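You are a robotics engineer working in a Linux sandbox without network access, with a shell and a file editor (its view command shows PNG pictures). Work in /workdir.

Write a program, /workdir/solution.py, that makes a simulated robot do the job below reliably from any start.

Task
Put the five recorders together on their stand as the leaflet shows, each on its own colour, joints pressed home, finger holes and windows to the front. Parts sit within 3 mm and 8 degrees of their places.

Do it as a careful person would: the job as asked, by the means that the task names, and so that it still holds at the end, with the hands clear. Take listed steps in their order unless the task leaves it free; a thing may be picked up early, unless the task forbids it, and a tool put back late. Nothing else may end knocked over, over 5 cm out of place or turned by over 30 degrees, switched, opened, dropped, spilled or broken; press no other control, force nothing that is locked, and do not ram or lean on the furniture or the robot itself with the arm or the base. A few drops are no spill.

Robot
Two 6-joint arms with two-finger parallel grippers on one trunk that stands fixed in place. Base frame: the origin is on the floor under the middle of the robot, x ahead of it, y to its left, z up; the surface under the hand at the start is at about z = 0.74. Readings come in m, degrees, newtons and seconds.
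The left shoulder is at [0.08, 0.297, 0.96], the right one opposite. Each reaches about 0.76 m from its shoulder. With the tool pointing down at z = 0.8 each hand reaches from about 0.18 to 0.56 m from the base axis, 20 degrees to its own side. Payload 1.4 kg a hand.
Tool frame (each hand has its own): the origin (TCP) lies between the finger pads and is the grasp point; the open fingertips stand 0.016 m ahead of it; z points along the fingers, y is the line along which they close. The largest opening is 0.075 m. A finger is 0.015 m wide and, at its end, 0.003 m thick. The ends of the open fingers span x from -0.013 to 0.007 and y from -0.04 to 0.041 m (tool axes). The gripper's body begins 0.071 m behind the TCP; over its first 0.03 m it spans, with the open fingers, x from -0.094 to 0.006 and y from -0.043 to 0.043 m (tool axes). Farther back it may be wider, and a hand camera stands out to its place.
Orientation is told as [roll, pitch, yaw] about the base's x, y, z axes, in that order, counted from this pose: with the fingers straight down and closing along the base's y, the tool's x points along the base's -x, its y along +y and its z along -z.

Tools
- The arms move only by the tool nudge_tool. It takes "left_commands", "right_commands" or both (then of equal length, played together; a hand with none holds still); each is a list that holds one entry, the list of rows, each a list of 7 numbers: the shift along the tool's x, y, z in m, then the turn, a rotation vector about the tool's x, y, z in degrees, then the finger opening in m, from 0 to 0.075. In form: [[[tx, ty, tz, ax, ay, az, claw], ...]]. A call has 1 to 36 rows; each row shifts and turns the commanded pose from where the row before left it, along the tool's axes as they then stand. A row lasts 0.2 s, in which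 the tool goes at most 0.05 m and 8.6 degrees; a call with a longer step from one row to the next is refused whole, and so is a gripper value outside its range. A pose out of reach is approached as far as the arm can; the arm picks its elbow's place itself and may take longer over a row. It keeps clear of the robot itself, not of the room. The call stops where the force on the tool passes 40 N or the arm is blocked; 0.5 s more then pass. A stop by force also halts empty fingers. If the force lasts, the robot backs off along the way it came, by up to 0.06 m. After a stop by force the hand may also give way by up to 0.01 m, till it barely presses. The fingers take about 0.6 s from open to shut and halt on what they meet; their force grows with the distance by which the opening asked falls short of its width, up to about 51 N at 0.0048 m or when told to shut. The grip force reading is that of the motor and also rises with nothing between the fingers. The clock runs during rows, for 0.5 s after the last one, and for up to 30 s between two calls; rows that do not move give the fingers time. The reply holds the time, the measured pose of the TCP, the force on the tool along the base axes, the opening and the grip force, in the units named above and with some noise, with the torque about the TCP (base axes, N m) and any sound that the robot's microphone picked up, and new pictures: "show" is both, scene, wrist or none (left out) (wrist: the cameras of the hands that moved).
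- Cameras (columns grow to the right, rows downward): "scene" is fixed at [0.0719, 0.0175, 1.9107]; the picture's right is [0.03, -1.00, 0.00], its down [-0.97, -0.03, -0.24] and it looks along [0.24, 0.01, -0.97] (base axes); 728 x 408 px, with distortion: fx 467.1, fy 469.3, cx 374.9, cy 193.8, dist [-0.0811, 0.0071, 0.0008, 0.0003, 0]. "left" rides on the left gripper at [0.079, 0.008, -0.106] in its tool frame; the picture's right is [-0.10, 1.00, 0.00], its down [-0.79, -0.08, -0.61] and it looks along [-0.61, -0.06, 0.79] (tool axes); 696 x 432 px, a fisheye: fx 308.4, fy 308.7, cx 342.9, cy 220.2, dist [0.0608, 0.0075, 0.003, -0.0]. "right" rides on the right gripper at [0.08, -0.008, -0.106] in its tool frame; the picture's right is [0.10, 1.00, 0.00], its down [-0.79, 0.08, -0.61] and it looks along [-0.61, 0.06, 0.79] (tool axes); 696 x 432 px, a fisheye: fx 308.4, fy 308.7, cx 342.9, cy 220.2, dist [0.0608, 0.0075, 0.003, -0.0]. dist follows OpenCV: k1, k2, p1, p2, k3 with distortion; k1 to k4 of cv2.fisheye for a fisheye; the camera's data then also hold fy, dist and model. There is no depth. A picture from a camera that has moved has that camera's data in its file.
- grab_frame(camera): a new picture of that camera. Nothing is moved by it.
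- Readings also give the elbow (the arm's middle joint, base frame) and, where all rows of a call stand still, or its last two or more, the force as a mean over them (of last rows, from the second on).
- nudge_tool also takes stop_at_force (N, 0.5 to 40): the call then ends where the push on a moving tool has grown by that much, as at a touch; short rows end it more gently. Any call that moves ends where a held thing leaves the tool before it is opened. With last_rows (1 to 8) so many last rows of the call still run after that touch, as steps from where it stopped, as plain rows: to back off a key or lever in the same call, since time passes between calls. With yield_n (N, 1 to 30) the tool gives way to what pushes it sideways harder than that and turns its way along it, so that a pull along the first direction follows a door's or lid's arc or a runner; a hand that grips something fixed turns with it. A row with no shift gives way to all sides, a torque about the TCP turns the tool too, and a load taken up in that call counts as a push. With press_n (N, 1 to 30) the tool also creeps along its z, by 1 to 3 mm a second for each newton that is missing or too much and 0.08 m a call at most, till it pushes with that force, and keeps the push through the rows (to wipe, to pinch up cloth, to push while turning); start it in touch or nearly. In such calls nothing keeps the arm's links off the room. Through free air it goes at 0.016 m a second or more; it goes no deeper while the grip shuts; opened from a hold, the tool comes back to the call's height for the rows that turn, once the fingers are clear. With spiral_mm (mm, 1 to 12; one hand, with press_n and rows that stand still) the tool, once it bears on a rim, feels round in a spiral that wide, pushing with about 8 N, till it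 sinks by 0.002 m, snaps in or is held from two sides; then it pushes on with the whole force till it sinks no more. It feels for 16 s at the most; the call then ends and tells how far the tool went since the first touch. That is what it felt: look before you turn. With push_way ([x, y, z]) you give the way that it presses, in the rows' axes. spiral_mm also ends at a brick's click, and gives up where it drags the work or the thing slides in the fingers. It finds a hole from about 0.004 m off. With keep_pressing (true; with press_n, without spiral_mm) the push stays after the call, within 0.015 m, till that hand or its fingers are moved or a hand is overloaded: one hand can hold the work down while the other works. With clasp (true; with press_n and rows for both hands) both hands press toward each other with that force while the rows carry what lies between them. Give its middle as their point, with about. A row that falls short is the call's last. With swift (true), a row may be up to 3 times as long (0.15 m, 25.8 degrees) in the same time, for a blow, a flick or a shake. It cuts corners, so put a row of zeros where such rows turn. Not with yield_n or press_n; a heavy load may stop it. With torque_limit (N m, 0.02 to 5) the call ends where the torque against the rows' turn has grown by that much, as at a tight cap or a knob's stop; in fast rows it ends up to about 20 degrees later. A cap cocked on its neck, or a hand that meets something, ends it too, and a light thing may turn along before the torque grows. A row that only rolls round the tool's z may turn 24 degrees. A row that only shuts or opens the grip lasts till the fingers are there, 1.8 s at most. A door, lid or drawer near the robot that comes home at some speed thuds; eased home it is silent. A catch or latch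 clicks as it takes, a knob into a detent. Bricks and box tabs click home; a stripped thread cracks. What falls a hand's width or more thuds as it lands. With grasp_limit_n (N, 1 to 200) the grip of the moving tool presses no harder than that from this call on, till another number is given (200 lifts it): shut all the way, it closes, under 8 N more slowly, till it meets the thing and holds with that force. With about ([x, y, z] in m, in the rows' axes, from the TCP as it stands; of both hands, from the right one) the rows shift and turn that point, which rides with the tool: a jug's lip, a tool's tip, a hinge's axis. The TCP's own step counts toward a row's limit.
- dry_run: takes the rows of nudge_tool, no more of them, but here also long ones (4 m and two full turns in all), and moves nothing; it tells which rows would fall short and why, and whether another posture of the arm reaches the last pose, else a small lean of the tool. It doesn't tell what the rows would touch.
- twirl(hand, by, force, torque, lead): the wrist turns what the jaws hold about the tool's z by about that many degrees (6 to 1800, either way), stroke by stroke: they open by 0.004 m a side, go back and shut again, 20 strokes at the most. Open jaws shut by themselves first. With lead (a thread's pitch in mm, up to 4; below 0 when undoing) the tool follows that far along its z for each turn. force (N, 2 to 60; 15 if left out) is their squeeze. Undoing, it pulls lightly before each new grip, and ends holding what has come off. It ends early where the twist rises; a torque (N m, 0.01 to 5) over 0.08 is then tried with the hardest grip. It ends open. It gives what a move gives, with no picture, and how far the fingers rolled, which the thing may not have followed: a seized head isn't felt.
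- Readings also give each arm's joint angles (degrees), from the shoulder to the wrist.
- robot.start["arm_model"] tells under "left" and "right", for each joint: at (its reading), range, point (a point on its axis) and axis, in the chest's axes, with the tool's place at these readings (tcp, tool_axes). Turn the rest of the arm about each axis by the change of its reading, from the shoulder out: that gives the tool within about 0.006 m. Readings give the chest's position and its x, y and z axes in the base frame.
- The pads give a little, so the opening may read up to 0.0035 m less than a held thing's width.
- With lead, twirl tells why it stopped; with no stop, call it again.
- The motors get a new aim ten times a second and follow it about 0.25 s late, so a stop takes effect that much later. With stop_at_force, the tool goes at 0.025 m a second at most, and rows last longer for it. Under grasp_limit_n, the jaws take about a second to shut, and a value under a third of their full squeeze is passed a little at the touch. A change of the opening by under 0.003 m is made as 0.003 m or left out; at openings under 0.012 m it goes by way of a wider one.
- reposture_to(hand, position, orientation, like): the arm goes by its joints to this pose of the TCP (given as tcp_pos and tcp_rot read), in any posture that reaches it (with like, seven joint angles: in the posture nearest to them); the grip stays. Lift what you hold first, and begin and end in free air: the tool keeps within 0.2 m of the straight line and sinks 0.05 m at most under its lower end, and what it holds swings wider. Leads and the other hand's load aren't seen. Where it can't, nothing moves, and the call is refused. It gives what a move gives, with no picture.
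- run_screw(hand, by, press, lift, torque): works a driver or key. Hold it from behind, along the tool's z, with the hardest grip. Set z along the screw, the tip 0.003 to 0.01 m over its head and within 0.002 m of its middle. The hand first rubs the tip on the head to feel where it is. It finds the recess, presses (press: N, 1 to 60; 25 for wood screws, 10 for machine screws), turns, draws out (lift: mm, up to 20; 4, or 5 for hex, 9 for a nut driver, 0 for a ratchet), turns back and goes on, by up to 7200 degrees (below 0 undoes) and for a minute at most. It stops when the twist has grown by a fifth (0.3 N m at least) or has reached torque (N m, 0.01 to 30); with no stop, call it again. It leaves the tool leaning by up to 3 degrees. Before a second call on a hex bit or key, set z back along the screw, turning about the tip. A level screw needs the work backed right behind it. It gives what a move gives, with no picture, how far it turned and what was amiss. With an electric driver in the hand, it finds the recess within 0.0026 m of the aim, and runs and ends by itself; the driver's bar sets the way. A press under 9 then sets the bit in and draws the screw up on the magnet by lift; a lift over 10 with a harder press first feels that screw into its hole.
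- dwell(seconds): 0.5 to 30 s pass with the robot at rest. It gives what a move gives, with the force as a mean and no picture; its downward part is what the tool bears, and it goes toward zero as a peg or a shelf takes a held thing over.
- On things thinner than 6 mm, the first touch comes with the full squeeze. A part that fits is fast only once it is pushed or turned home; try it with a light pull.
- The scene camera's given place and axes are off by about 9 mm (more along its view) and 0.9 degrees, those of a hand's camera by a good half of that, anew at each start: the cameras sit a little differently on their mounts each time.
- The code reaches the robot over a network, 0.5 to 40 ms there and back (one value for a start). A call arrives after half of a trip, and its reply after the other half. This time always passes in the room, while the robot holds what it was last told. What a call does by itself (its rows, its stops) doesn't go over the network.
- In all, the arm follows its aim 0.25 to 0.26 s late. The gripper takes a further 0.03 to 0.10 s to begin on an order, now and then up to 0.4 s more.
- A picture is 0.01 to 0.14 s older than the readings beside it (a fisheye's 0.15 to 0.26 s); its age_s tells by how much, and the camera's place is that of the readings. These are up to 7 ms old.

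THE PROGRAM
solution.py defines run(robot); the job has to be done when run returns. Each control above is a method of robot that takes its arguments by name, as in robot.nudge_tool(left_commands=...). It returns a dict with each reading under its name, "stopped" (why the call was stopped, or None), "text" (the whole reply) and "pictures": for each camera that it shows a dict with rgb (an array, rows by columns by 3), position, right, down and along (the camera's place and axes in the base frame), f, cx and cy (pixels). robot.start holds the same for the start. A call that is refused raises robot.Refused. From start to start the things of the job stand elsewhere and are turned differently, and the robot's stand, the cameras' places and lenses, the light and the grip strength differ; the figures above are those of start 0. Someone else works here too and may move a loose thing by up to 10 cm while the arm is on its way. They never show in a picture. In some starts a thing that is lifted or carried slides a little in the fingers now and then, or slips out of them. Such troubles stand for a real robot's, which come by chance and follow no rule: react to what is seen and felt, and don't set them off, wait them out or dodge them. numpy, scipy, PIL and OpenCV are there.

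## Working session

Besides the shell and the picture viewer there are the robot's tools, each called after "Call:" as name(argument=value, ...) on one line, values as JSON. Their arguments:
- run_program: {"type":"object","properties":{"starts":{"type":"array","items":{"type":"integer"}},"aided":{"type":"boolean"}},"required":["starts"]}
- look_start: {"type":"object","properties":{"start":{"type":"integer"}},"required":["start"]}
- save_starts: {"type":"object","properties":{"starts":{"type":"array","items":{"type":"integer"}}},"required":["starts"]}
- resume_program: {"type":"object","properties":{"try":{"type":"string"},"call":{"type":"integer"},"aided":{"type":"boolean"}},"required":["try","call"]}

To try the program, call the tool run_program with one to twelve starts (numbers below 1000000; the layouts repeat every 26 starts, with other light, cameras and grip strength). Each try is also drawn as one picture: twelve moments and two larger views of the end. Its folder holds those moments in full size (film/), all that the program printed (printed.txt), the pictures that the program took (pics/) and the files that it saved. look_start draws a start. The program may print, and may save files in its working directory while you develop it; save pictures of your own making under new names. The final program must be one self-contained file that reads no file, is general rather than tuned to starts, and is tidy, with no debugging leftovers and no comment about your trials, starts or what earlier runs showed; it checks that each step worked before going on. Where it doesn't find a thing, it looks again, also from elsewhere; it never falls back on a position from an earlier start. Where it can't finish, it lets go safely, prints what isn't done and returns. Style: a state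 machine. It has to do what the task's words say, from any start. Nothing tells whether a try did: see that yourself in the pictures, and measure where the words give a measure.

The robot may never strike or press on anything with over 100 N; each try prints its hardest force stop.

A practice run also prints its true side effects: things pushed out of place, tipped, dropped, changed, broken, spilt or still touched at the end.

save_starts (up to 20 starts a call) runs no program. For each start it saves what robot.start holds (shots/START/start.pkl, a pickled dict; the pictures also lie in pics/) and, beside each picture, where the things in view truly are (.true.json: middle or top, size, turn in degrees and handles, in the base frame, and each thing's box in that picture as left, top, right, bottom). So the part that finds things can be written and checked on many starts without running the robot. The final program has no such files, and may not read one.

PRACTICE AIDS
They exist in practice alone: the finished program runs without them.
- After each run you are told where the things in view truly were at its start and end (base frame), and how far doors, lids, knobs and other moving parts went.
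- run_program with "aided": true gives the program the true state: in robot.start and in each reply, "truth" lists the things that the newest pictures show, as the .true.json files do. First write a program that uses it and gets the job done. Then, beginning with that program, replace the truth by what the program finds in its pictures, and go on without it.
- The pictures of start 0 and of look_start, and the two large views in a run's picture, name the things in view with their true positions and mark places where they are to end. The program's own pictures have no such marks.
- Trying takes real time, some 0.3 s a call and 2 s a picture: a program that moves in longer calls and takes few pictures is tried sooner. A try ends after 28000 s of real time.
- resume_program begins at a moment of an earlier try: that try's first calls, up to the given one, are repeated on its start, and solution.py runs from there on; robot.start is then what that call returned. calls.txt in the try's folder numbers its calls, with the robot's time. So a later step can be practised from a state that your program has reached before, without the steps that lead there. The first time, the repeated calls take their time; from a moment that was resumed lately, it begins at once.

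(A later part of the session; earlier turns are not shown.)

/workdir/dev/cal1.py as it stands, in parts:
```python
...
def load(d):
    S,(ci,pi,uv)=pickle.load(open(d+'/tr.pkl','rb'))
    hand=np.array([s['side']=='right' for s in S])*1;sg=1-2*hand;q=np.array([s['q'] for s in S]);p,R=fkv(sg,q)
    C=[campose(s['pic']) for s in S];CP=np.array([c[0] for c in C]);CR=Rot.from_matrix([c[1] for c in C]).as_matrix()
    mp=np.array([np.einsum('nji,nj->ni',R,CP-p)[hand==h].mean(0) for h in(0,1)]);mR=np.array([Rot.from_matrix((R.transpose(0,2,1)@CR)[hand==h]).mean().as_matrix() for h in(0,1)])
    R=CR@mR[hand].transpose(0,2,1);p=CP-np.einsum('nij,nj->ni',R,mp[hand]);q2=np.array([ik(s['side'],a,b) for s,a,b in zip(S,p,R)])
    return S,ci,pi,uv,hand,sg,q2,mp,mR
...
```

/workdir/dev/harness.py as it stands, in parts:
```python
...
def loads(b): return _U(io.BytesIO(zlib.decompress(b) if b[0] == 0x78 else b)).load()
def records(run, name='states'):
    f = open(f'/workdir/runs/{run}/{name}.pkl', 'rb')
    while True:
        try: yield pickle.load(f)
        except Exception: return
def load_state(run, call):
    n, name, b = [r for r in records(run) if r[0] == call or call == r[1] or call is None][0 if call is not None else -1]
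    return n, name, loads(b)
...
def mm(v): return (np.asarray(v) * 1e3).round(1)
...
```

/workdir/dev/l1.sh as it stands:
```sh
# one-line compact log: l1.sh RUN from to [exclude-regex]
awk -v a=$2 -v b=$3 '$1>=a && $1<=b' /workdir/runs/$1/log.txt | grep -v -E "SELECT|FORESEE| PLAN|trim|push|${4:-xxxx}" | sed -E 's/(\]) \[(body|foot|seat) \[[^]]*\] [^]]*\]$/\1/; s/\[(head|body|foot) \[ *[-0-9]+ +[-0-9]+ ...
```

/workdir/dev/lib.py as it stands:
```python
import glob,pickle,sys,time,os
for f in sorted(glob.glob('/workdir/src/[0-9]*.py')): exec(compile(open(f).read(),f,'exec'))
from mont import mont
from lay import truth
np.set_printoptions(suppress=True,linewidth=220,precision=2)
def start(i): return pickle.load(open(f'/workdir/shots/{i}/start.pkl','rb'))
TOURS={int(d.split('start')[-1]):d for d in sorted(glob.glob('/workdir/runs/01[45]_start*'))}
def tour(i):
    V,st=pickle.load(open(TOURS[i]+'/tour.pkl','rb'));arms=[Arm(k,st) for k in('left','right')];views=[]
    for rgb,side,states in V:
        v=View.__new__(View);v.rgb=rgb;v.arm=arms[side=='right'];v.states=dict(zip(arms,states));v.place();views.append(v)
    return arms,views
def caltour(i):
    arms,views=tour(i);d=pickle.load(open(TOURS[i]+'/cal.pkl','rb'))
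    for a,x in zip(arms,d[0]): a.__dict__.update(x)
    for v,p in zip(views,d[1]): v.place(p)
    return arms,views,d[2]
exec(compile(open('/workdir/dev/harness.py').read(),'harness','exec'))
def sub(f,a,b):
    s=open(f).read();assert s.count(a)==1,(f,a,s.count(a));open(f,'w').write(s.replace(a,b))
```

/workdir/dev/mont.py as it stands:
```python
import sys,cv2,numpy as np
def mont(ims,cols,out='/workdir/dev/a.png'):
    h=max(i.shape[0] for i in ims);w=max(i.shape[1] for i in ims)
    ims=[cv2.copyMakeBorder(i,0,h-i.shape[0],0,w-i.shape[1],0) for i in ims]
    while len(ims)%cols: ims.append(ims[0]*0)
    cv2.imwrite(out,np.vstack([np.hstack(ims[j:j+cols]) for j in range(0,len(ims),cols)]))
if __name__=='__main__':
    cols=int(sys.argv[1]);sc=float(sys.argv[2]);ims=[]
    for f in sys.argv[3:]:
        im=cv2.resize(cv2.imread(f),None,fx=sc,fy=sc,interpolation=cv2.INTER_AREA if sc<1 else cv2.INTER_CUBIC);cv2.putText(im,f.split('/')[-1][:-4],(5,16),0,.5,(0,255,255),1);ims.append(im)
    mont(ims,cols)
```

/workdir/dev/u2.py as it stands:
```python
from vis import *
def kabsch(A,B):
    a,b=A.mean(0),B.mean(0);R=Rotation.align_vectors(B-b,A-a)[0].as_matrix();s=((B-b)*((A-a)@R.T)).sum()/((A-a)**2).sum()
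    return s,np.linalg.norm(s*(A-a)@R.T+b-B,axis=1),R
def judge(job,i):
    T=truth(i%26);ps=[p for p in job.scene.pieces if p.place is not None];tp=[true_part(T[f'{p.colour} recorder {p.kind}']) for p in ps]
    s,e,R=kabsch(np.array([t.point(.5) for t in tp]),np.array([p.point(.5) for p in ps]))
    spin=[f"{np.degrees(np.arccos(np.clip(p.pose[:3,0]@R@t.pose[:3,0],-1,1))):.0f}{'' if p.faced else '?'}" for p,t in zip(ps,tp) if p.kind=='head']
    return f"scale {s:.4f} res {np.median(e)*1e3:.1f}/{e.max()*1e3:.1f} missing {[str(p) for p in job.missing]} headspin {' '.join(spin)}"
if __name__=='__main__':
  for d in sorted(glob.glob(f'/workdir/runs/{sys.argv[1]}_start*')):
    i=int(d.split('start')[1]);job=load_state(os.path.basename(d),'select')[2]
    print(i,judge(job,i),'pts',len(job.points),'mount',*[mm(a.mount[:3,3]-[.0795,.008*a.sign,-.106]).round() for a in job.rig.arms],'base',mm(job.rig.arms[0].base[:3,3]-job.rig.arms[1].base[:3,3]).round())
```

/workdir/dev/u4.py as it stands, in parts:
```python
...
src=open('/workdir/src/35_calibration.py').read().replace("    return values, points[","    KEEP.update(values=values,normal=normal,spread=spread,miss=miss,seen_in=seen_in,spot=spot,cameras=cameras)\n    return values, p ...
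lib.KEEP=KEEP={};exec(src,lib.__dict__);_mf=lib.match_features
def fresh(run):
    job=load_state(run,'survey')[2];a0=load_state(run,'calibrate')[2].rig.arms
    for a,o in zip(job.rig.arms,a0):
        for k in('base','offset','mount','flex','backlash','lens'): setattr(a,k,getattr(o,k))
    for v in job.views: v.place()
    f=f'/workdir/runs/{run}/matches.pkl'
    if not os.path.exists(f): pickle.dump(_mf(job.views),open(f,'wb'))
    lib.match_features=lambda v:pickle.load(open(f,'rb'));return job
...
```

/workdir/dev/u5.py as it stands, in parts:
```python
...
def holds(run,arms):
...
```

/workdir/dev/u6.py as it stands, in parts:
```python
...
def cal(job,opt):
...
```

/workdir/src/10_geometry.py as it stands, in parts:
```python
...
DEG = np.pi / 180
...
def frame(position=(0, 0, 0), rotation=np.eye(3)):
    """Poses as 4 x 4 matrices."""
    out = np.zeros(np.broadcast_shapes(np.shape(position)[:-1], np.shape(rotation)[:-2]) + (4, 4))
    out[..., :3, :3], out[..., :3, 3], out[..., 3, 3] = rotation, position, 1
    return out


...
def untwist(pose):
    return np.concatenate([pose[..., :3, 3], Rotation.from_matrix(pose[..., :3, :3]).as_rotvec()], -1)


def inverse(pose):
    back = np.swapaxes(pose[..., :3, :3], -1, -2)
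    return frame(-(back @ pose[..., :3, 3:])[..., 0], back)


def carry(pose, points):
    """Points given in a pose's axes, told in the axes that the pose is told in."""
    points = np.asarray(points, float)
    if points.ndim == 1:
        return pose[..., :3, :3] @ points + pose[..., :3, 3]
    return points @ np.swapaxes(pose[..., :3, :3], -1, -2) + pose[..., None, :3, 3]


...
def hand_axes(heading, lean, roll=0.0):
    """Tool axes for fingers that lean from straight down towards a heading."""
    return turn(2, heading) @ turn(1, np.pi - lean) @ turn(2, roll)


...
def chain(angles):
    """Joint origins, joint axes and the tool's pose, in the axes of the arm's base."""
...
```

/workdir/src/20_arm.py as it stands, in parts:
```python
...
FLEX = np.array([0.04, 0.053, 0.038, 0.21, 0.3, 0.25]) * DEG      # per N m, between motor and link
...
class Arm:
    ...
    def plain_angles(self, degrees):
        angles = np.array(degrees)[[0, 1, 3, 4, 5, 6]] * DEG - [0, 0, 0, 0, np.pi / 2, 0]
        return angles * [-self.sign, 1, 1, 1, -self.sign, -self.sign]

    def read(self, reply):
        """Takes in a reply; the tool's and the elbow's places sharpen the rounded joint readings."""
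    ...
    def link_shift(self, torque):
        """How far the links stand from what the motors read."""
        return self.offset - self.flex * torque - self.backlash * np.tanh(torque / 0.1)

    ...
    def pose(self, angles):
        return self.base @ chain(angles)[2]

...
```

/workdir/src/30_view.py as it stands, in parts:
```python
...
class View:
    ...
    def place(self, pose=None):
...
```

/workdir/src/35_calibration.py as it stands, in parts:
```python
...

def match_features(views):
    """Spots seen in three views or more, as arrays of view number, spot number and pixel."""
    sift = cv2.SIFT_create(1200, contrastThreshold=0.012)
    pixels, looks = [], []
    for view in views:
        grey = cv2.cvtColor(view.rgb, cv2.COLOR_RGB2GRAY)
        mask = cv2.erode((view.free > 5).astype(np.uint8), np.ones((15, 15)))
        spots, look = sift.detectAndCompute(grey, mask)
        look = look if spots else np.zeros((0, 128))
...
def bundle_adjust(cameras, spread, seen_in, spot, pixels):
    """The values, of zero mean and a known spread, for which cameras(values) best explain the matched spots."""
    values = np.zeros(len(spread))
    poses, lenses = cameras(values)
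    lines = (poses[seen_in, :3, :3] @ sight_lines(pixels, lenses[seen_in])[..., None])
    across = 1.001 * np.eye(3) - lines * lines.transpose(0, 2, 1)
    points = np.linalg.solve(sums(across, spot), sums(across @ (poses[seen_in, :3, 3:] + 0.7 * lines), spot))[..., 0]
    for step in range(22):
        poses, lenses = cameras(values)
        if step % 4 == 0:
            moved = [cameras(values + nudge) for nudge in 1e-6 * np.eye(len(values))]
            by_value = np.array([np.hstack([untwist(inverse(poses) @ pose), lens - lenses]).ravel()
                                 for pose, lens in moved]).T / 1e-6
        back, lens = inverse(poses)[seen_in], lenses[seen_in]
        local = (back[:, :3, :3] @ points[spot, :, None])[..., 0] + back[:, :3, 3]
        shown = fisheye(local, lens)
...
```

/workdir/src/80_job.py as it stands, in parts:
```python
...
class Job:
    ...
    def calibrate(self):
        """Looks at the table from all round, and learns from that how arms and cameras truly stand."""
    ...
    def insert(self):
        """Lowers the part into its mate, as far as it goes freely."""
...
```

```bash
cd /workdir && grep -E "^(87|146|165) PRINT" runs/031_start21/log.txt | cut -c1-420; sh dev/l1.sh 031_start21 81 200 'reply|PRINT'; echo; sh dev/l1.sh 031_start24 76 176 'reply'
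```

```text
87 PRINT grasp (cream foot): left hand out of reach, approached as far as the arm can: row 1 (row 1: the arm would meet the robot's body; short by 0.005 m and 0.0 degrees)
146 PRINT grasp (brown foot): left hand out of reach, approached as far as the arm can: row 1 (row 1: the arm would meet the robot's body; short by 0.006 m and 0.0 degrees)
165 PRINT grasp (brown foot): right hand out of reach, approached as far as the arm can: row 1 (row 1: the arm would meet the robot's body; short by 0.004 m and 1.0 degrees)
81 sight foot 0.54 d[-0.9 -0.2 0.4] r0.1; face foot seen +1 ->0.3 [y1 t0]; plan L60/0.85! c0.3 0.1s; APPROACH;83 sight foot 0.51 d[-0.1 1.9 0.9] r0.1; face foot guess +35 ->-14.7 [y-53 t0]; GRASP [y-53 t0];87 RECOVER [y-53 t0] ; RELEASE [y-53 t0];89 CHECK [y-53 t0] ;90 sight foot 0.49 d[0.7 1.1 0.5] r0.3; face foot guess -14 ->-28.9 [y-53 t0]; INSPECT [y-53 t0];93 sight foot 0.19 d[-1.2 -1 0] r0.1; sight foot 0.19 d[-1 -2.4 -0.7] r0.2; gone cream foot 0.19 d[-1.2 -1 0] r0.1; LOCATE [y-53 t0];103 sight foot 0.48 d[-1.3 -2.5 -1.3] r0.2; face foot guess -4 ->-33.3 [y-53 t0]; plan L0/0.85! c0.6 0.1s; APPROACH [y-53 t0];105 sight foot 0.30 d[0.5 -0.4 0.4] r0.0; sight foot 0.32 d[0.2 -0.4 1.7] r0.4; gone cream head 0.34 d[-0.1 0.4 -0.2] r0.2; gone cream foot 0.31 d[-0 0 0.3] r0.1; face foot guess +15 ->-18.8 [y-53 t0]; GRASP [y-53 t0];108 width 25.8; LIFT [y-53 t0];110 gauge foot 0.22 d[-0.5 -0.1 0.7] r0.8; gauge foot 0.24 d[-2.1 -0.4 1.8] r0.8; gauge foot 0.23 d[-1.8 -0.5 1.8] r1.0; RECOVER [y-53 t0]; plan L-0/0.83! c1.2 0.1s; TRANSPORT [y-53 t0];111 ALIGN [y-35 t1] ;113 gauge foot 0.43 d[-0.5 -1.1 -0.6] r1.8 seat 0.53 d[-0.2 -0.4 -0.2] r0.1; gauge foot 0.45 d[-0.4 -1 -0.5] r2.0 seat 0.53 d[-0.2 -0.3 -0.2] r0.1; gauge foot 0.45 d[-0.4 -1.1 -0.5] r2.1 seat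 0.53 d[-0.2 -0.3 -0.2] r0.1; face foot guess -28 ->-28.8 [y-35 t1];118 gauge foot 0.45 d[-0.5 0.1 0.3] r0.1 seat 0.39 d[0.4 0.2 -0.1] r0.2; gauge foot 0.46 d[-0.5 0.1 0.3] r0.2 seat 0.39 d[0.4 0.2 -0.1] r0.2; gauge foot 0.46 d[0.3 -1.2 0.3] r1.7 seat 0.39 d[0.4 0.2 -0] r0.2; face foot guess +0 ->-28.4 [y-34 t1]; INSERT [y-34 t1];121 RELEASE [y-35 t1] ;123 CHECK [y-35 t0] ;124 sight foot 0.52 d[-2.3 -0 1] r0.1; face foot guess +6 ->-22.6 [y-35 t0]; INSPECT [y-35 t0];127 sight foot 0.46 d[-0.2 1.1 -0.8] r0.2; face foot seen -14 ->-36.7 [y-35 t0]; plan R30/0.85! c0.0 0.1s; APPROACH [y-35 t0];130 sight foot 0.50 d[-0.3 -1.5 0.4] r0.1; face foot kept +0 ->-36.7 [y-35 t0]; GRASP [y-35 t0];133 width 25.6; TWIST [y-35 t1];134 RELEASE [y1 t0] ;136 CHECK [y1 t0] ;137 sight foot 0.49 d[-1.1 -1.7 0.9] r0.1; face foot kept +0 ->-0.4 [y1 t0]; INSPECT [y1 t0];140 sight foot 0.50 d[-1.5 1.1 -0.4] r0.1; face foot seen -0 ->-0.8 [y1 t0]; plan L60/0.85! c0.5 0.1s; APPROACH [y-96 t0];142 sight foot 0.55 d[-1.3 -1.3 0.7] r0.1; face foot guess -6 ->-94.4 [y-96 t0]; GRASP [y-96 t0];146 RECOVER [y-96 t0] ; RELEASE [y-96 t0];148 CHECK [y-96 t0] ;149 sight foot 0.48 d[0.4 0.4 0.3] r0.1; face foot seen -1 ->-95.7 [y-96 t0]; plan L60/0.85! c1.2 0.1s; APPROACH [y-96 t0];151 sight foot 0.55 d[-0.1 -0.1 -0.2] r0.1; face foot seen -0 ->-96.0 [y-96 t0]; GRASP [y-96 t0];155 RECOVER [y-96 t0] ; RELEASE [y-96 t0];157 CHECK [y-96 t0] ;158 sight foot 0.47 d[0.2 -0.1 -0.2] r0.1; face foot seen -1 ->-96.8 [y-96 t0]; plan R0/0.85! c1.2 0.1s; APPROACH [y-96 t0];161 sight foot 0.54 d[1 1.2 1] r0.1; face foot kept +0 ->-96.8 [y-96 t0]; GRASP [y-96 t0];165 RECOVER [y-96 t0] ; RELEASE [y-96 t0];167 CHECK [y-96 t0] ;168 sight foot 0.56 d[-0.4 0.4 0.5] r0.1; face foot kept -0 ->-96.8 [y-96 t0]; INSPECT [y-96 t0];171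 sight foot 0.52 d[-0.4 0.2 -1.2] r0.1; face foot seen -0 ->-96.9 [y-96 t0]; plan R15/0.85! c1.5 0.1s; APPROACH [y-96 t0];174 sight foot 0.16 d[1.8 -0.3 0.4] r0.0; sight foot 0.17 d[2.1 -0.2 0.4] r0.1; LOCATE [y-96 t0];184 sight foot 0.61 d[-0.1 -0.6 0.7] r0.3; face foot kept +0 ->-96.9 [y-96 t0]; plan R15/0.85! c1.4 0.1s; APPROACH [y-96 t0];186 sight foot 0.16 d[1 0.2 0.2] r0.0; sight foot 0.17 d[1.3 0.3 0.1] r0.1; LOCATE [y-96 t0];196 sight foot 0.49 d[-0.2 -0.1 0] r0.3; face foot kept -0 ->-96.9 [y-96 t0]; plan R15/0.85! c1.3 0.1s; APPROACH [y-96 t0];198 sight foot 0.17 d[1.5 -0 0.3] r0.1; sight foot 0.18 d[1.5 -0.1 0.5] r0.2; LOCATE [y-96 t0];

77 width 22.2; TWIST [y95 t1];78 RELEASE [y4 t0] ;80 CHECK [y4 t0] ;81 sight foot 0.56 d[1.3 -1.4 -0] r0.1; face foot kept +0 ->1.7 [y4 t0]; INSPECT [y4 t0];84 sight foot 0.56 d[0.2 -3.6 -3.3] r0.1; gone cream head 0.26 d[0.8 -1.2 -2.1] r1.3; face foot seen +3 ->4.9 [y4 t0]; LOCATE [y-12 t89];94 sight head 0.47 d[1 1 -1.6] r0.2; face head seen +2 ->-10.0 [y-12 t89]; plan R35/0.85! c0.6 0.1s; APPROACH [y77 t0];96 sight foot 0.54 d[-0.5 0.9 0.4] r0.1; face foot guess -21 ->112.1 [y77 t0]; GRASP [y77 t0];99 width 25.8; LIFT [y77 t0];101 gauge foot 0.57 d[-1.3 0.1 0.5] r1.0; face foot guess +4 ->116.7 [y77 t0]; TRANSPORT [y77 t0];103 ALIGN [y-54 t2] ;105 gauge foot 0.49 d[0.3 -0.9 -0.2] r0.2 seat 0.44 d[-0.1 -1.6 -1.6] r0.6; gauge foot 0.49 d[0.3 -1 -0.2] r0.2 seat 0.45 d[-0.1 -1.6 -1.6] r0.6; gauge foot 0.49 d[0.1 -1 -0.3] r0.0 seat 0.44 d[-0.1 -1.6 -1.6] r0.6; face foot guess -9 ->-24.3 [y-54 t2];116 gauge foot 0.48 d[0.1 -0.2 -0.1] r0.3 seat 0.25 d[0.1 0 -0.5] r0.2; gauge foot 0.50 d[-0 -0.2 -0.2] r0.1 seat 0.26 d[0.1 0.1 -0.4] r0.2; gauge foot 0.49 d[-0.1 -0.2 -0.2] r0.1 seat 0.25 d[0.1 0.1 -0.4] r0.2; PRINT align (cream foot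): it isn't seen in the fingers as it should be; RECOVER [y-54 t2];117 plan R34/0.82s c1.0 0.1s; TRANSPORT [y-54 t1];119 ALIGN [y-158 t1] ;121 gauge foot 0.39 d[1.4 -0.9 -0] r0.5 seat 0.43 d[-0.5 2.2 0.1] r0.5; gauge foot 0.33 d[6.1 -0.1 -2] r3.1 seat 0.56 d[4.4 3.1 -3] r0.4; gauge foot 0.33 d[6.1 -0.1 -2] r3.2 seat 0.56 d[4.3 3.1 -3] r0.4; face foot guess +6 ->-122.2 [y-158 t1];124 gauge foot 0.37 d[-0.6 0.1 -0.2] r0.4 seat 0.36 d[0.1 0.7 0.5] r0.2; gauge foot 0.30 d[5.5 -0.1 -4] r1.6 seat 0.41 d[4.9 1.6 -2.8] r0.1; gauge foot 0.25 d[4.4 1.2 -3.1] r1.9 seat 0.41 d[4.9 1.6 -2.8] r0.0; face foot guess +0 ->-121.8 [y-158 t1]; INSERT [y-158 t1];127 RELEASE [y-158 t0] ;129 CHECK [y-158 t0] ;130 sight foot 0.50 d[-0.7 -0.2 0.6] r0.0; face foot guess -2 ->-123.9 [y-158 t0]; INSPECT [y-158 t0];133 sight foot 0.25 d[0.7 0.1 -1.1] r0.1; sight foot 0.43 d[8.1 3 -4] r0.5; gone green head 0.22 d[-1.4 0.4 0.1] r1.4; gone green foot 0.15 d[4.6 -1.5 -0.1] r0.2; face foot kept -35 ->-158.7 [y-158 t0]; LOCATE [y-22 t89];143 sight head 0.59 d[0.9 0.3 -0.1] r0.4; face head kept -0 ->-20.1 [y-22 t89]; LOCATE [y-83 t0];152 sight foot 0.56 d[1 0.8 -0.3] r0.1; face foot guess -1 ->-133.6 [y-83 t0]; plan L35/0.85! c1.0 0.1s; APPROACH [y-158 t0];154 sight foot 0.22 d[0.7 -3.1 0.4] r0.0; sight foot 0.51 d[3.8 -9.4 5.4] r0.4; gone red head 0.22 d[0.7 -1.9 -0.2] r1.0; gone green head 0.20 d[-3.2 0.4 0.5] r2.6; face foot kept -0 ->-158.7 [y-158 t0]; LOCATE [y-109 t89];164 sight head 0.53 d[1.3 0.4 -1] r0.6; face head kept +0 ->-107.5 [y-109 t89]; LOCATE [y-22 t89];173 sight head 0.58 d[1 -0 -0.1] r0.4; face head kept -0 ->-20.4 [y-22 t89]; plan L35/0.85! c1.0 0.2s; APPROACH [y-158 t0];175 sight foot 0.52 d[0.7 -0.4 0.5] r0.1; gone red head 0.23 d[0.1 -4.4 0.5] r2.4; gone green head 0.22 d[1.3 -0.1 -0.2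] r0.6; gone green foot 0.20 d[1 -1.6 0.5] r0.1; face foot seen -1 ->-159.7 [y-158 t0]; LOCATE [y-109 t89];
```

```bash
cd /workdir/dev && cat > u8.py <<'E'
from u4 import *
def workviews(run,job,step=1):
    V=[]
    for n,st,b,T in records(run,'looks'):
        if st=='calibrate': continue
        j,vs=loads(b)
        for v in vs:
            m=dict(zip(j.rig.arms,job.rig.arms));v.states={m[a]:s for a,s in v.states.items()};v.held=any(p.holder is v.arm for p in j.scene.pieces);v.arm=m[v.arm];v.n=n;v.st=st;V.append(v)
    return V
def pick(V,arm,n):
    V=[v for v in V if v.arm is arm and not v.held];Q=np.array([v.states[arm][0] for v in V]);I=[0]
    while len(I)<min(n,len(V)): I.append(cdist(Q,Q[I]).min(1).argmax())
    return [V[i] for i in sorted(set(I))]
def show(job,nv):
    K=KEEP;v=K['values'];C=np.linalg.inv(K['normal']+np.diag(K['spread']**-2.));sd=np.sqrt(np.diag(C));sl=v[74:].reshape(-1,6)/DEG;cnt=np.bincount(K['seen_in'][K['miss']<1],minlength=len(sl))
    for k in(0,1):
        o=37*k;m=np.array([w.arm is job.rig.arms[k] for w in job.views])
        print('   off',(v[o+6:o+12]/DEG).round(1),'base',mm(v[o:o+3]),(v[o+3:o+6]/DEG).round(1),'mount',mm(v[o+12:o+15]),'flex',(1+v[o+18:o+24]/FLEX).round(1),'lens',v[o+30:o+34].round(1),'slip %.3f'%sl[m].std(),'good',(cnt[m]>30).sum(),m.sum())
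if __name__=='__main__':
  for i in sys.argv[1:]:
    run=f'031_start{i}';job=fresh(run);lib.calibrate(job.rig.arms,job.views);print(i);show(job,28)
    job=fresh(run);V=workviews(run,job);job.views+=[v for a in job.rig.arms for v in pick(V,a,22)]
    for v in job.views: v.place()
    M=_mf(job.views);pickle.dump(M,open(f'/workdir/runs/{run}/matches2.pkl','wb'));lib.match_features=lambda v:M
    lib.calibrate(job.rig.arms,job.views);show(job,0)
E
time python u8.py 16 24 7
```

```text
16
   off [ 0.6 -0.1 -1.8  7.6 -0.1 -1.4] base [ 0.2 -0.9 -4.2] [0.6 0.1 0. ] mount [ 4.7  3.9 -3.2] flex [0.8 0.8 0.7 1.2 1.2 1. ] lens [ 0.1 -0.1 -1.6  0.1] slip 0.058 good 12 14
   off [ 0.2  0.4 -0.2  4.1 -1.3 -2. ] base [-0.2  0.9  4.2] [ 0.3 -0.1  0. ] mount [0.3 0.9 5.9] flex [1.  0.7 1.  0.8 0.7 1. ] lens [ 0.5 -0.1 -1.1  0.2] slip 0.039 good 13 14Traceback (most recent call last):
  File "/workdir/dev/u8.py", line 24, in <module>
    M=_mf(job.views);pickle.dump(M,open(f'/workdir/runs/{run}/matches2.pkl','wb'));lib.match_features=lambda v:M
      ^^^
NameError: name '_mf' is not defined

real	0m5.631s
user	0m8.897s
sys	0m0.336s
```

```bash
cd /workdir/dev && sed -i 's/^from u4 import \*/from u4 import *\nfrom u4 import _mf/' u8.py && time python u8.py 16 24 7
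```

```text
16
   off [ 0.6 -0.1 -1.8  7.6 -0.1 -1.4] base [ 0.2 -0.9 -4.2] [0.6 0.1 0. ] mount [ 4.7  3.9 -3.2] flex [0.8 0.8 0.7 1.2 1.2 1. ] lens [ 0.1 -0.1 -1.6  0.1] slip 0.058 good 12 14
   off [ 0.2  0.4 -0.2  4.1 -1.3 -2. ] base [-0.2  0.9  4.2] [ 0.3 -0.1  0. ] mount [0.3 0.9 5.9] flex [1.  0.7 1.  0.8 0.7 1. ] lens [ 0.5 -0.1 -1.1  0.2] slip 0.039 good 13 14
   off [ 0.5 -0.1 -0.3  6.1 -0.1 -1.4] base [ 0.2  0.7 -2. ] [0.3 0.1 0. ] mount [ 3.4  0.6 -1.2] flex [1.  0.9 0.6 1.2 1.3 1. ] lens [ 0.1  0.2 -2.1 -0.6] slip 0.065 good 29 36
   off [ 0.1  0.5 -0.1  3.9 -1.4 -2.1] base [-0.2 -0.7  2. ] [ 0.1 -0.1  0. ] mount [ 0.  -0.2  5.9] flex [1.1 0.9 0.8 1.  0.7 1. ] lens [ 0.6  0.2 -1.6  0.4] slip 0.048 good 26 36
24
   off [ 0.8 -0.2 -1.4  6.6 -1.8 -0.8] base [ 0.6 -0.5 -3.9] [0.5 0.1 0. ] mount [-1.1 -2.6 -3.7] flex [1.  0.7 0.9 1.2 1.2 0.9] lens [ 0.2  0.  -1.9  0. ] slip 0.062 good 13 14
   off [ 1.2  0.3 -0.3  1.6 -0.3  3.7] base [-0.6  0.5  3.9] [ 0.3 -0.1  0.1] mount [ 1.1  3.4 -8.3] flex [1.  0.8 0.9 1.  0.9 1.1] lens [ 0.9 -0.  -1.8  0.2] slip 0.024 good 13 14
   off [ 0.8 -0.4  0.1  5.  -1.8 -0.8] base [ 0.4  0.5 -0.8] [0.2 0.2 0.1] mount [-1.4 -5.1 -2.4] flex [1.1 1.3 0.8 1.3 1.3 1. ] lens [ 0.3 -0.  -1.  -0.2] slip 0.068 good 27 36
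   off [ 1.2  0.3 -0.1  1.4 -0.3  3.7] base [-0.6 -0.6  0.9] [-0.  -0.2  0.1] mount [ 1.9  3.  -8.3] flex [1.  0.7 0.7 1.3 1.1 1. ] lens [ 0.6  0.4 -1.   0.1] slip 0.026 good 29 36
7
   off [ 1.2  0.4 -0.7  5.5  0.3  2.7] base [ 0.4  3.2 -3.7] [ 0.6 -0.3  0.1] mount [ 2.5 -6.3  2.3] flex [1.  0.8 0.8 1.1 1.  1. ] lens [ 0.5  0.4 -1.7  0.2] slip 0.050 good 13 14
   off [ 0.1  0.3  0.1  1.4 -4.6  2. ] base [-0.4 -3.2  3.7] [0.2 0.3 0. ] mount [ 1.1 -7.7  0.4] flex [0.9 0.9 1.  1.1 1.1 1.1] lens [ 0.4 -0.1 -1.5  0.4] slip 0.035 good 12 14
   off [1.  0.4 0.1 4.5 0.3 2.6] base [ 0.3  3.9 -1.7] [ 0.4 -0.3  0.1] mount [ 1.7 -8.   3.9] flex [1.  0.8 0.9 1.3 1.1 1.1] lens [ 0.4  0.2 -1.8  0.1] slip 0.041 good 28 36
   off [-0.   0.2  0.3  1.3 -4.6  2. ] base [-0.3 -3.9  1.7] [-0.   0.3 -0. ] mount [ 0.8 -8.4  1.2] flex [0.9 0.9 0.9 1.3 1.1 1.1] lens [ 0.3 -0.1 -1.6  0.5] slip 0.034 good 29 36
real	0m44.337s
user	1m15.714s
sys	0m1.123s
```

```bash
cd /workdir/dev && cat > u9.py <<'E'
from u8 import *
from u6 import cal
def ext(i):
    run=f'031_start{i}';job=fresh(run);V=workviews(run,job);job.views+=[v for a in job.rig.arms for v in pick(V,a,22)]
    M=pickle.load(open(f'/workdir/runs/{run}/matches2.pkl','rb'));lib.match_features=lambda v:M
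    g=[dict(a.__dict__) for a in job.rig.arms]
    def go(opt):
        for a,d in zip(job.rig.arms,g): a.__dict__.update(d)
        return cal(job,opt)
    return job,go
if __name__=='__main__':
  for i in sys.argv[1:]:
    job,go=ext(i)
    for name,opt in dict(plain={},link=dict(link=.01),tilt=dict(tilt=.05),both=dict(link=.01,tilt=.05),sin=dict(sin=.03),sin2=dict(sin2=.01)).items():
        c,s,out=go(opt);sl=KEEP['values'][-6*len(job.views):].reshape(-1,6)/DEG;m=np.array([w.arm is job.rig.arms[0] for w in job.views]);own=out[0][1]
        if name=='plain': c0=c
        print(i,name,f'{c-c0:.0f} {sl[m].std():.3f} {sl[~m].std():.3f}',(own[1]/DEG).round(1),(own[6].reshape(5,6)*np.r_[[1e3]*3,[1/DEG]*3]).round(1).tolist() if name=='both' else (np.array(own[7:9] if name=='sin' else own[9:11])/DEG).round(2).tolist() if 'sin' in name else '')
E
time python u9.py 24 16
```

```text
24 plain 0 0.045 0.020 [ 0.8 -0.3  0.1  5.  -1.8 -0.8] 
24 link 72 0.043 0.020 [ 0.9  0.3  1.3  3.2 -1.8 -0.8] 
24 tilt 119 0.043 0.020 [-0.6 -0.2  0.1  1.8 -0.4 -0.3] 
24 both 122 0.042 0.019 [ 0.4 -0.1  0.3  1.1 -0.4 -0.3] [[2.0, -0.1, -1.4, 0.0, -0.1, 0.6], [-1.6, -0.1, -2.2, -0.0, 0.4, -0.0], [-3.0, -0.1, -2.3, -0.0, 1.7, 0.1], [1.0, -0.1, -1.7, -0.7, 1.6, -0.1], [1.1, 0.1, 0.7, -0.7, -0.0, -0.5]]
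24 sin 92 0.040 0.019 [ 1.  -0.1  0.2  5.1 -1.7 -0.8] [[0.1, -0.24, -0.36, 0.12, -0.09, 0.03], [-0.27, -0.24, -0.12, -0.27, -0.17, -0.06]]
24 sin2 -49 0.040 0.019 [ 0.8 -0.4 -0.   5.  -1.8 -0.9] [[0.06, -0.2, -0.05, -0.01, -0.11, 0.0], [-0.08, 0.01, 0.15, -0.14, -0.02, 0.02]]
16 plain 0 0.050 0.038 [ 0.6 -0.2 -0.2  6.2 -0.1 -1.4] 
16 link 81 0.049 0.037 [ 0.5  0.4  1.4  3.9 -0.1 -1.4] 
16 tilt 113 0.048 0.036 [ 3.  -0.1 -0.1  2.2 -0.  -0.6] 
16 both 186 0.046 0.036 [ 0.2 -0.1  0.3  1.3 -0.  -0.6] [[2.2, 0.2, -3.2, 0.1, -0.1, 0.3], [-1.3, 0.2, -0.6, 0.0, 0.4, 0.0], [-4.3, 0.2, -1.4, 0.0, 2.0, -0.1], [1.1, 0.2, -1.3, -0.0, 1.9, -0.1], [1.2, 0.6, -0.8, -0.0, -0.0, -0.9]]
16 sin -45 0.046 0.036 [ 0.6 -0.5 -0.1  6.   0.  -1.4] [[0.11, -0.0, -0.48, 0.34, -0.19, 0.1], [0.05, 0.36, -0.24, -0.1, -0.18, -0.08]]
16 sin2 -108 0.046 0.035 [ 0.6 -0.3 -0.4  6.1 -0.1 -1.4] [[0.04, -0.07, -0.09, 0.12, -0.17, 0.13], [0.02, 0.16, 0.17, -0.09, -0.02, -0.03]]
real	0m37.018s
user	0m58.849s
sys	0m0.204s
```

```bash
cd /workdir/dev && cat > v1.py <<'E'
from u9 import *
import u4
exec(u4.src.replace('range(22)','range(50)').replace('def match_features','def _unused'),lib.__dict__)
D=[]
for i in sys.argv[1:]:
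    job,go=ext(i);c,s,out=go(dict(slip=.1));n=len(job.views);sl=KEEP['values'][-6*n:].reshape(-1,6);cnt=np.bincount(KEEP['seen_in'][KEEP['miss']<1],minlength=n)
    poses=KEEP['cameras'](KEEP['values'])[0]
    for k,a in enumerate(job.rig.arms):
        m=np.array([w.arm is a for w in job.views])&(cnt>60);R,TQ=(np.array([v.states[v.arm][j] for v in job.views])[m] for j in(0,1))
        D.append(dict(i=i,k=k,R=R,TQ=TQ,sl=sl[m],off=a.offset,shift=a.link_shift(TQ),poses=poses[m],base=a.base,mount=a.mount,cnt=cnt[m]));print(i,k,(a.offset/DEG).round(1),(sl[m].std(0)/DEG).round(3).tolist(),(a.backlash/DEG).round(2).tolist())
pickle.dump(D,open('slips.pkl','wb'))
d=D[0]
for j in(0,4,5):
    o=np.argsort(d['R'][:,j]);print(j,' '.join(f"{q/DEG:.0f}:{t:.2f}:{s/DEG*100:.0f}" for q,t,s in zip(d['R'][o,j],d['TQ'][o,j],d['sl'][o,j])))
E
time python v1.py 24 16 7
```

```text
24 0 [ 0.7 -0.3  0.1  5.  -1.8 -0.8] [0.069, 0.109, 0.082, 0.125, 0.101, 0.095] [0.2, 0.05, 0.05, 0.07, 0.13, 0.06]
24 1 [ 1.1  0.3 -0.2  1.4 -0.3  3.7] [0.042, 0.04, 0.042, 0.029, 0.044, 0.043] [0.13, 0.09, 0.05, 0.07, 0.11, 0.06]
16 0 [ 0.5  0.1 -0.4  6.1 -0.1 -1.4] [0.125, 0.099, 0.089, 0.103, 0.113, 0.088] [0.11, 0.07, 0.05, 0.06, 0.12, 0.07]
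16 1 [ 0.   0.5 -0.1  3.9 -1.4 -2.1] [0.069, 0.052, 0.053, 0.045, 0.075, 0.07] [0.16, 0.07, 0.05, 0.08, 0.12, 0.06]
7 0 [1.  0.4 0.1 4.5 0.3 2.6] [0.076, 0.059, 0.043, 0.077, 0.056, 0.046] [0.17, 0.08, 0.05, 0.07, 0.13, 0.07]
7 1 [-0.   0.1  0.3  1.4 -4.6  2. ] [0.055, 0.041, 0.031, 0.031, 0.069, 0.067] [0.15, 0.09, 0.05, 0.07, 0.13, 0.07]
0 -74:-0.92:-3 -62:-0.57:1 -40:-1.06:-7 -33:0.70:-8 -31:-0.61:-8 -29:-0.51:1 -29:-0.86:-4 -28:-0.84:3 -23:-0.77:-10 -22:-0.66:14 -20:-0.46:-7 -19:-0.81:-3 -14:1.36:-8 8:-0.59:-9 12:-0.39:-8 14:-0.49:-5 19:-0.56:-7 24:-0.32:-14 28:-0.82:3 34:-0.50:8 49:0.29:-5 49:0.76:3 73:0.19:10
4 -48:-0.60:11 -43:-0.21:-0 -42:-0.47:13 -29:-0.46:-5 -27:-0.45:-18 -20:-0.00:10 -20:-0.37:7 -19:-0.32:7 -8:0.05:-2 -7:-0.22:4 -5:-0.14:-4 7:-0.11:-14 17:0.38:4 17:-0.00:-5 35:0.24:21 35:0.47:-6 39:0.45:-8 40:0.53:3 47:0.42:-14 49:0.61:9 49:0.56:-14 58:0.66:5 71:0.75:13
5 -106:-0.14:14 -105:-0.07:-13 -101:-0.10:13 -77:-0.08:-21 -68:0.10:9 -52:0.11:2 -48:-0.15:-15 -41:-0.13:0 -41:-0.10:11 -17:-0.12:-2 -16:-0.04:-3 -6:0.16:2 -5:-0.09:1 18:-0.16:-1 20:0.07:-6 50:0.04:-16 53:0.17:2 69:-0.14:6 72:-0.12:3 73:0.11:-1 84:0.02:-10 100:0.11:1 104:0.13:13
real	0m23.691s
user	0m36.727s
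sys	0m0.180s
```

```bash
cd /workdir/dev && cat > v2.py <<'E'
from lib import *
for i in (24,16,12):
  run=f'031_start{i}';arms=load_state(run,'calibrate')[2].rig.arms
  for a in arms:
    G=[]
    for n,_,rep,T,_ in records(run,'calls'):
        r=a.plain_angles(rep[a.side+'_joint angles']);o,ax,t=chain(r);a.read(rep)
        Rr=Rotation.from_euler('xyz',rep[a.side+'_tcp_rot'],degrees=True).as_matrix()@hand_axes(0.,0.)
        G.append(np.r_[(rep[a.side+'_tcp_pos']-a.shoulder-t[:3,3])*1e3,(rep[a.side+'_elbow']-a.shoulder-o[2])*1e3,Rotation.from_matrix(Rr@t[:3,:3].T).as_rotvec()/DEG,(a.reading-r)/DEG,np.array(rep['chest axes'])[[0,0,1],[1,2,2]]/DEG])
    print(i,a.side,np.std(G,0).round(2))
E
python v2.py
```

```text
24 left [0.2 0.2 0.3 0.3 0.3 0.4 0.1 0.1 0.1 0.  0.  0.  0.  0.  0.  0.  0.  0. ]
24 right [0.2 0.2 0.3 0.3 0.3 0.3 0.  0.1 0.1 0.  0.  0.  0.  0.  0.  0.  0.  0. ]
16 left [0.2 0.2 0.3 0.3 0.3 0.3 0.  0.1 0.1 0.  0.  0.  0.  0.  0.  0.  0.  0. ]
16 right [0.2 0.3 0.3 0.3 0.3 0.3 0.1 0.1 0.1 0.  0.  0.  0.  0.  0.  0.  0.  0. ]
12 left [0.2 0.3 0.2 0.3 0.3 0.3 0.1 0.1 0.1 0.  0.  0.  0.  0.  0.  0.  0.  0. ]
12 right [0.3 0.3 0.3 0.3 0.3 0.3 0.1 0.1 0.1 0.  0.  0.  0.  0.  0.  0.  0.  0. ]
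```

```bash
cd /workdir/dev && cat > v3.py <<'E'
from lib import *
D=pickle.load(open('slips.pkl','rb'))
def camerr(d):
    q=d['R']+d['shift'];return untwist(inverse(chain(q)[2]@frame(d['mount'][:3,3]))@chain(q+d['sl'])[2]@frame(d['mount'][:3,3]))*np.r_[[1e3]*3,[10/DEG]*3]
E=[camerr(d) for d in D]
for n in range(12):
    q=D[0]['R'][n];o=[]
    for j in(0,2,4,3,1):
        m=np.abs(D[j]['R']-q*([1]*6 if j%2==0 else [-1,1,1,1,-1,-1])).max(1)
        o.append(' '.join(f'{x:4.1f}' for x in E[j][m.argmin()]) if m.min()<.06 else ' '*29)
    print(' '.join(f'{x:4.0f}' for x in q/DEG),*o[:4],sep=' | ')
E
python v3.py
```

```text
  73    0  107   53   47   84 |  0.8 -0.3 -0.5 -0.3  1.7 -2.3 |  0.7 -0.2  0.2  0.9  1.4 -0.8 |  0.5 -0.0 -0.1 -0.2  0.3 -0.8 |  0.3  0.3 -0.4  0.3  0.8  0.8
  34   39   44   60   39   72 |  0.2  0.2 -1.2 -1.2  0.9  0.0 |  1.9 -0.2 -0.4  0.7  1.8 -1.8 | -0.1  0.1 -1.1 -1.1  0.8  0.0 | -0.1 -0.2 -0.1  0.4  0.1 -0.7
  49   43   46   78   49   73 |  0.0  0.1 -0.0 -0.2 -0.9 -0.1 |  0.0  0.2  0.7  0.6 -0.7 -0.2 | -0.1 -0.4 -0.3  0.3 -1.2 -0.9 | -0.6 -0.1 -0.3  0.7 -1.5 -1.0
  19   23   79   65   49  104 | -0.1  0.9  0.2  0.1  1.3  2.6 |  1.0 -0.1  0.0  0.4  1.5 -0.6 |  0.9 -0.2 -0.2 -0.0  0.8 -0.8 |  0.0  0.1 -0.2  0.3  0.1  0.4
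 -20   27   64   78   17   69 | -0.6  0.2 -0.5 -1.3  0.0  1.7 | -0.2  0.8 -0.4 -2.3 -0.0  1.6 | -0.5  0.3  0.0 -0.6 -0.5  1.2 | -0.6 -0.4  0.6 -0.1 -0.2 -1.4
 -22   33   46   77  -20  -48 | -0.2  2.0 -2.4 -1.5  1.7 -2.1 |  0.5  1.2 -1.7 -1.5  2.1 -1.2 | -0.2  1.6 -0.8 -2.1  1.9 -1.3 |  0.1  0.3  0.1 -0.0 -0.6 -0.0
 -23    7   93   70  -29 -101 |  0.3 -0.6 -0.7  3.2  0.2  0.6 |                               |                               |  0.1  0.0 -0.0 -0.2 -0.0 -0.3
 -29    1   98   76   -8  -68 | -0.2 -0.8  0.2  1.8 -0.9  0.9 | -0.4 -0.5  0.4  0.5 -1.1  0.8 | -0.2 -0.4  0.4  0.2 -0.9  0.9 | -0.5  0.1  0.1 -0.9 -0.7 -0.4
 -74  -34  130   65  -48  -77 |  0.1  0.3 -0.5 -0.4  1.3 -1.0 |  0.7  0.7 -0.7  0.6  2.6  0.1 |  0.2  0.1 -0.6  2.2  0.6  1.1 | -0.2 -0.0 -0.3 -2.3 -1.7 -1.7
 -33   12   94   45  -43  -52 | -0.3 -0.9 -0.3  1.6 -0.8 -0.5 |  0.9 -1.4 -0.0  1.0 -0.2  1.0 | -0.1 -0.5 -0.2  1.0 -0.5 -0.2 | -0.3  0.7 -0.0 -1.3 -0.6  0.2
 -62  -40  131   52  -20   -6 |  0.6 -0.0  0.1  0.6  2.7  1.1 |  0.3 -0.1  0.1 -0.1  1.0 -0.8 |  0.2 -0.2  0.2  0.3  1.1 -1.8 |  0.0  0.3 -0.1 -0.5 -0.4  2.1
 -14  -46  129   71   17   53 |  0.1  0.0  0.6  2.5  1.1  0.3 | -0.3  0.1  0.7  2.7 -1.3  1.8 |  0.0 -0.2  0.2  0.6 -0.2 -0.5 |  0.1  0.2  0.3 -1.1  0.1  1.4
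```

```bash
cd /workdir/dev && cat > v4.py <<'E'
from u5 import *
for i in (24,16,7,12):
    run=f'031_start{i}';job=load_state(run,'select')[2];H=holds(run,job.rig.arms)
    for k,a in enumerate(job.rig.arms):
        if not [h for h in H if h[0]==k]: continue
        q,tq,c=(np.array([h[2][0][j] for h in H if h[0]==k]) for j in range(3))
        f=lambda T:np.array([carry(inverse(t),x)[1] for t,x in zip(T,c)])*1e3
        print(i,k,(a.offset/DEG).round(1),'nominal',f(frame(a.shoulder)@chain(q)[2])[:9].round().astype(int),'cal',f(a.pose(q+a.link_shift(tq)))[:9].round().astype(int))
E
python v4.py; python - <<'E'
import sys;sys.path.insert(0,'/workdir/dev')
from lib import *
for d in sorted(glob.glob('/workdir/runs/03[01]_start*')):
    job=load_state(os.path.basename(d),'select')[2];print(d[-8:],*[f'{(a.offset/DEG).round(1)}' for a in job.rig.arms],mm(job.rig.arms[0].base[:3,3]-job.rig.arms[1].base[:3,3])[1], (untwist(inverse(job.rig.arms[0].base)@job.rig.arms[1].base)[3:]/DEG).round(1))
E
```

```text
24 0 [ 0.8 -0.1 -1.5  6.6 -1.8 -0.9] nominal [  2   1  -5  13  12  -5  -1   9 -12] cal [-17 -25 -22  -3  18  13  14  -8 -25]
24 1 [ 1.2  0.3 -0.3  1.6 -0.3  3.7] nominal [ 2  3 -1  2  2  4  3  4 -7] cal [  9 -14   4 -17   1 -19 -14 -17 -22]
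16 0 [ 0.6  0.  -2.   7.7 -0.1 -1.3] nominal [-13  -7] cal [15 15]
16 1 [ 0.2  0.4 -0.2  4.1 -1.3 -2. ] nominal [-10   9  -2  10   4   4  12] cal [-24  15 -15 -12 -18 -20  -6]
7 0 [ 1.1  0.5 -0.7  5.3  0.3  2.6] nominal [-2 20 -1 12 23 21  2 -2 -2] cal [ 15   9  14   4   9   8 -11   7 -20]
7 1 [ 0.1  0.3  0.   1.5 -4.6  1.9] nominal [ 4  9  0  1 -1  1  3  5  5] cal [-14  -6 -18 -16 -19 -13 -19  13 -15]
12 0 [ 0.3  0.1  0.3 -1.2  2.1 -1.5] nominal [-6 -3 -4  0  0  0 -4  1  1] cal [-2  0 -2  3  5  2 -5  5  4]
12 1 [-0.   0.5 -0.  -0.   0.8 -1.8] nominal [-2 -1 -3 -1 -1  0 -3 -5 -4] cal [ 5  5 -4  4  0  6  1 -6  1]
_start10 [ 1.4 -0.1 -0.2  0.3  2.   0.8] [ 0.7  0.  -0.3 -2.6 -1.1  1.9] 605.1 [-0.1 -0.1 -0. ]
_start16 [ 0.5  0.  -1.9  7.6 -0.1 -1.5] [ 0.2  0.3 -0.1  4.1 -1.3 -2.1] 598.3 [-0.1 -0.3 -0. ]
_start27 [-0.3  0.   0.  -1.7  1.5 -5.4] [-0.9  0.2  0.2  0.2 -0.6  0.6] 604.8 [-0.1 -0.1 -0. ]
_start28 [-1.   0.2  0.2 -0.5  0.3  3.5] [-0.4  0.7 -0.1  2.9  3.5  0.3] 593.6 [ 0.3 -0.2  0. ]
_start29 [ 0.3  0.4 -0.2  1.3  1.2  0.5] [ 0.2  0.7  0.4 -0.2 -0.3  2.3] 604.4 [ 0.1 -0.3 -0. ]
_start30 [-1.  -0.2 -0.5 -1.   1.1  2.3] [-1.5  0.9  0.   2.1 -0.4 -0.2] 599.4 [-0.3 -1.  -0. ]
_start31 [ 0.5  0.2 -0.   0.6  1.1  2.4] [ 0.3  0.4  0.4 -0.5  0.8  3. ] 599.6 [-0.1 -0.2 -0. ]
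0_start8 [ 0.9 -0.2  0.5 -1.   1.4  0.2] [ 0.9  0.5  0.1 -2.3  0.5  1.4] 603.3 [ 0.  -0.6 -0. ]
_start12 [ 0.3  0.1  0.3 -1.2  2.1 -1.5] [-0.   0.5 -0.  -0.   0.8 -1.8] 600.9 [-0.2 -0.1 -0. ]
_start13 [ 1.  -0.2 -0.   3.5 -1.4  1.8] [ 1.4  0.4 -0.1 -0.9  0.   1. ] 598.6 [ 0.3 -0.5  0. ]
_start16 [ 0.6  0.  -2.   7.7 -0.1 -1.3] [ 0.2  0.4 -0.2  4.1 -1.3 -2. ] 598.7 [-0.2 -0.2 -0. ]
_start18 [0.8 0.4 0.2 2.4 2.4 4.2] [ 0.3  0.2  0.4  0.9 -0.6 -0.8] 601.6 [-0.2  0.3 -0. ]
_start21 [ 0.  -0.2  0.1 -0.6  2.1  3. ] [-0.7  0.2 -0.2  1.2 -0.1 -1.6] 598.2 [-0.2 -0.3 -0. ]
_start22 [0.3 0.2 0.5 0.7 0.1 0.9] [ 0.5 -0.1  0.   0.3  0.8 -4.4] 595.2 [-0.1  0.5  0. ]
_start24 [ 0.8 -0.1 -1.5  6.6 -1.8 -0.9] [ 1.2  0.3 -0.3  1.6 -0.3  3.7] 599.5 [-0.2 -0.3  0. ]
1_start7 [ 1.1  0.5 -0.7  5.3  0.3  2.6] [ 0.1  0.3  0.   1.5 -4.6  1.9] 606.5 [-0.4  0.5 -0.1]
```

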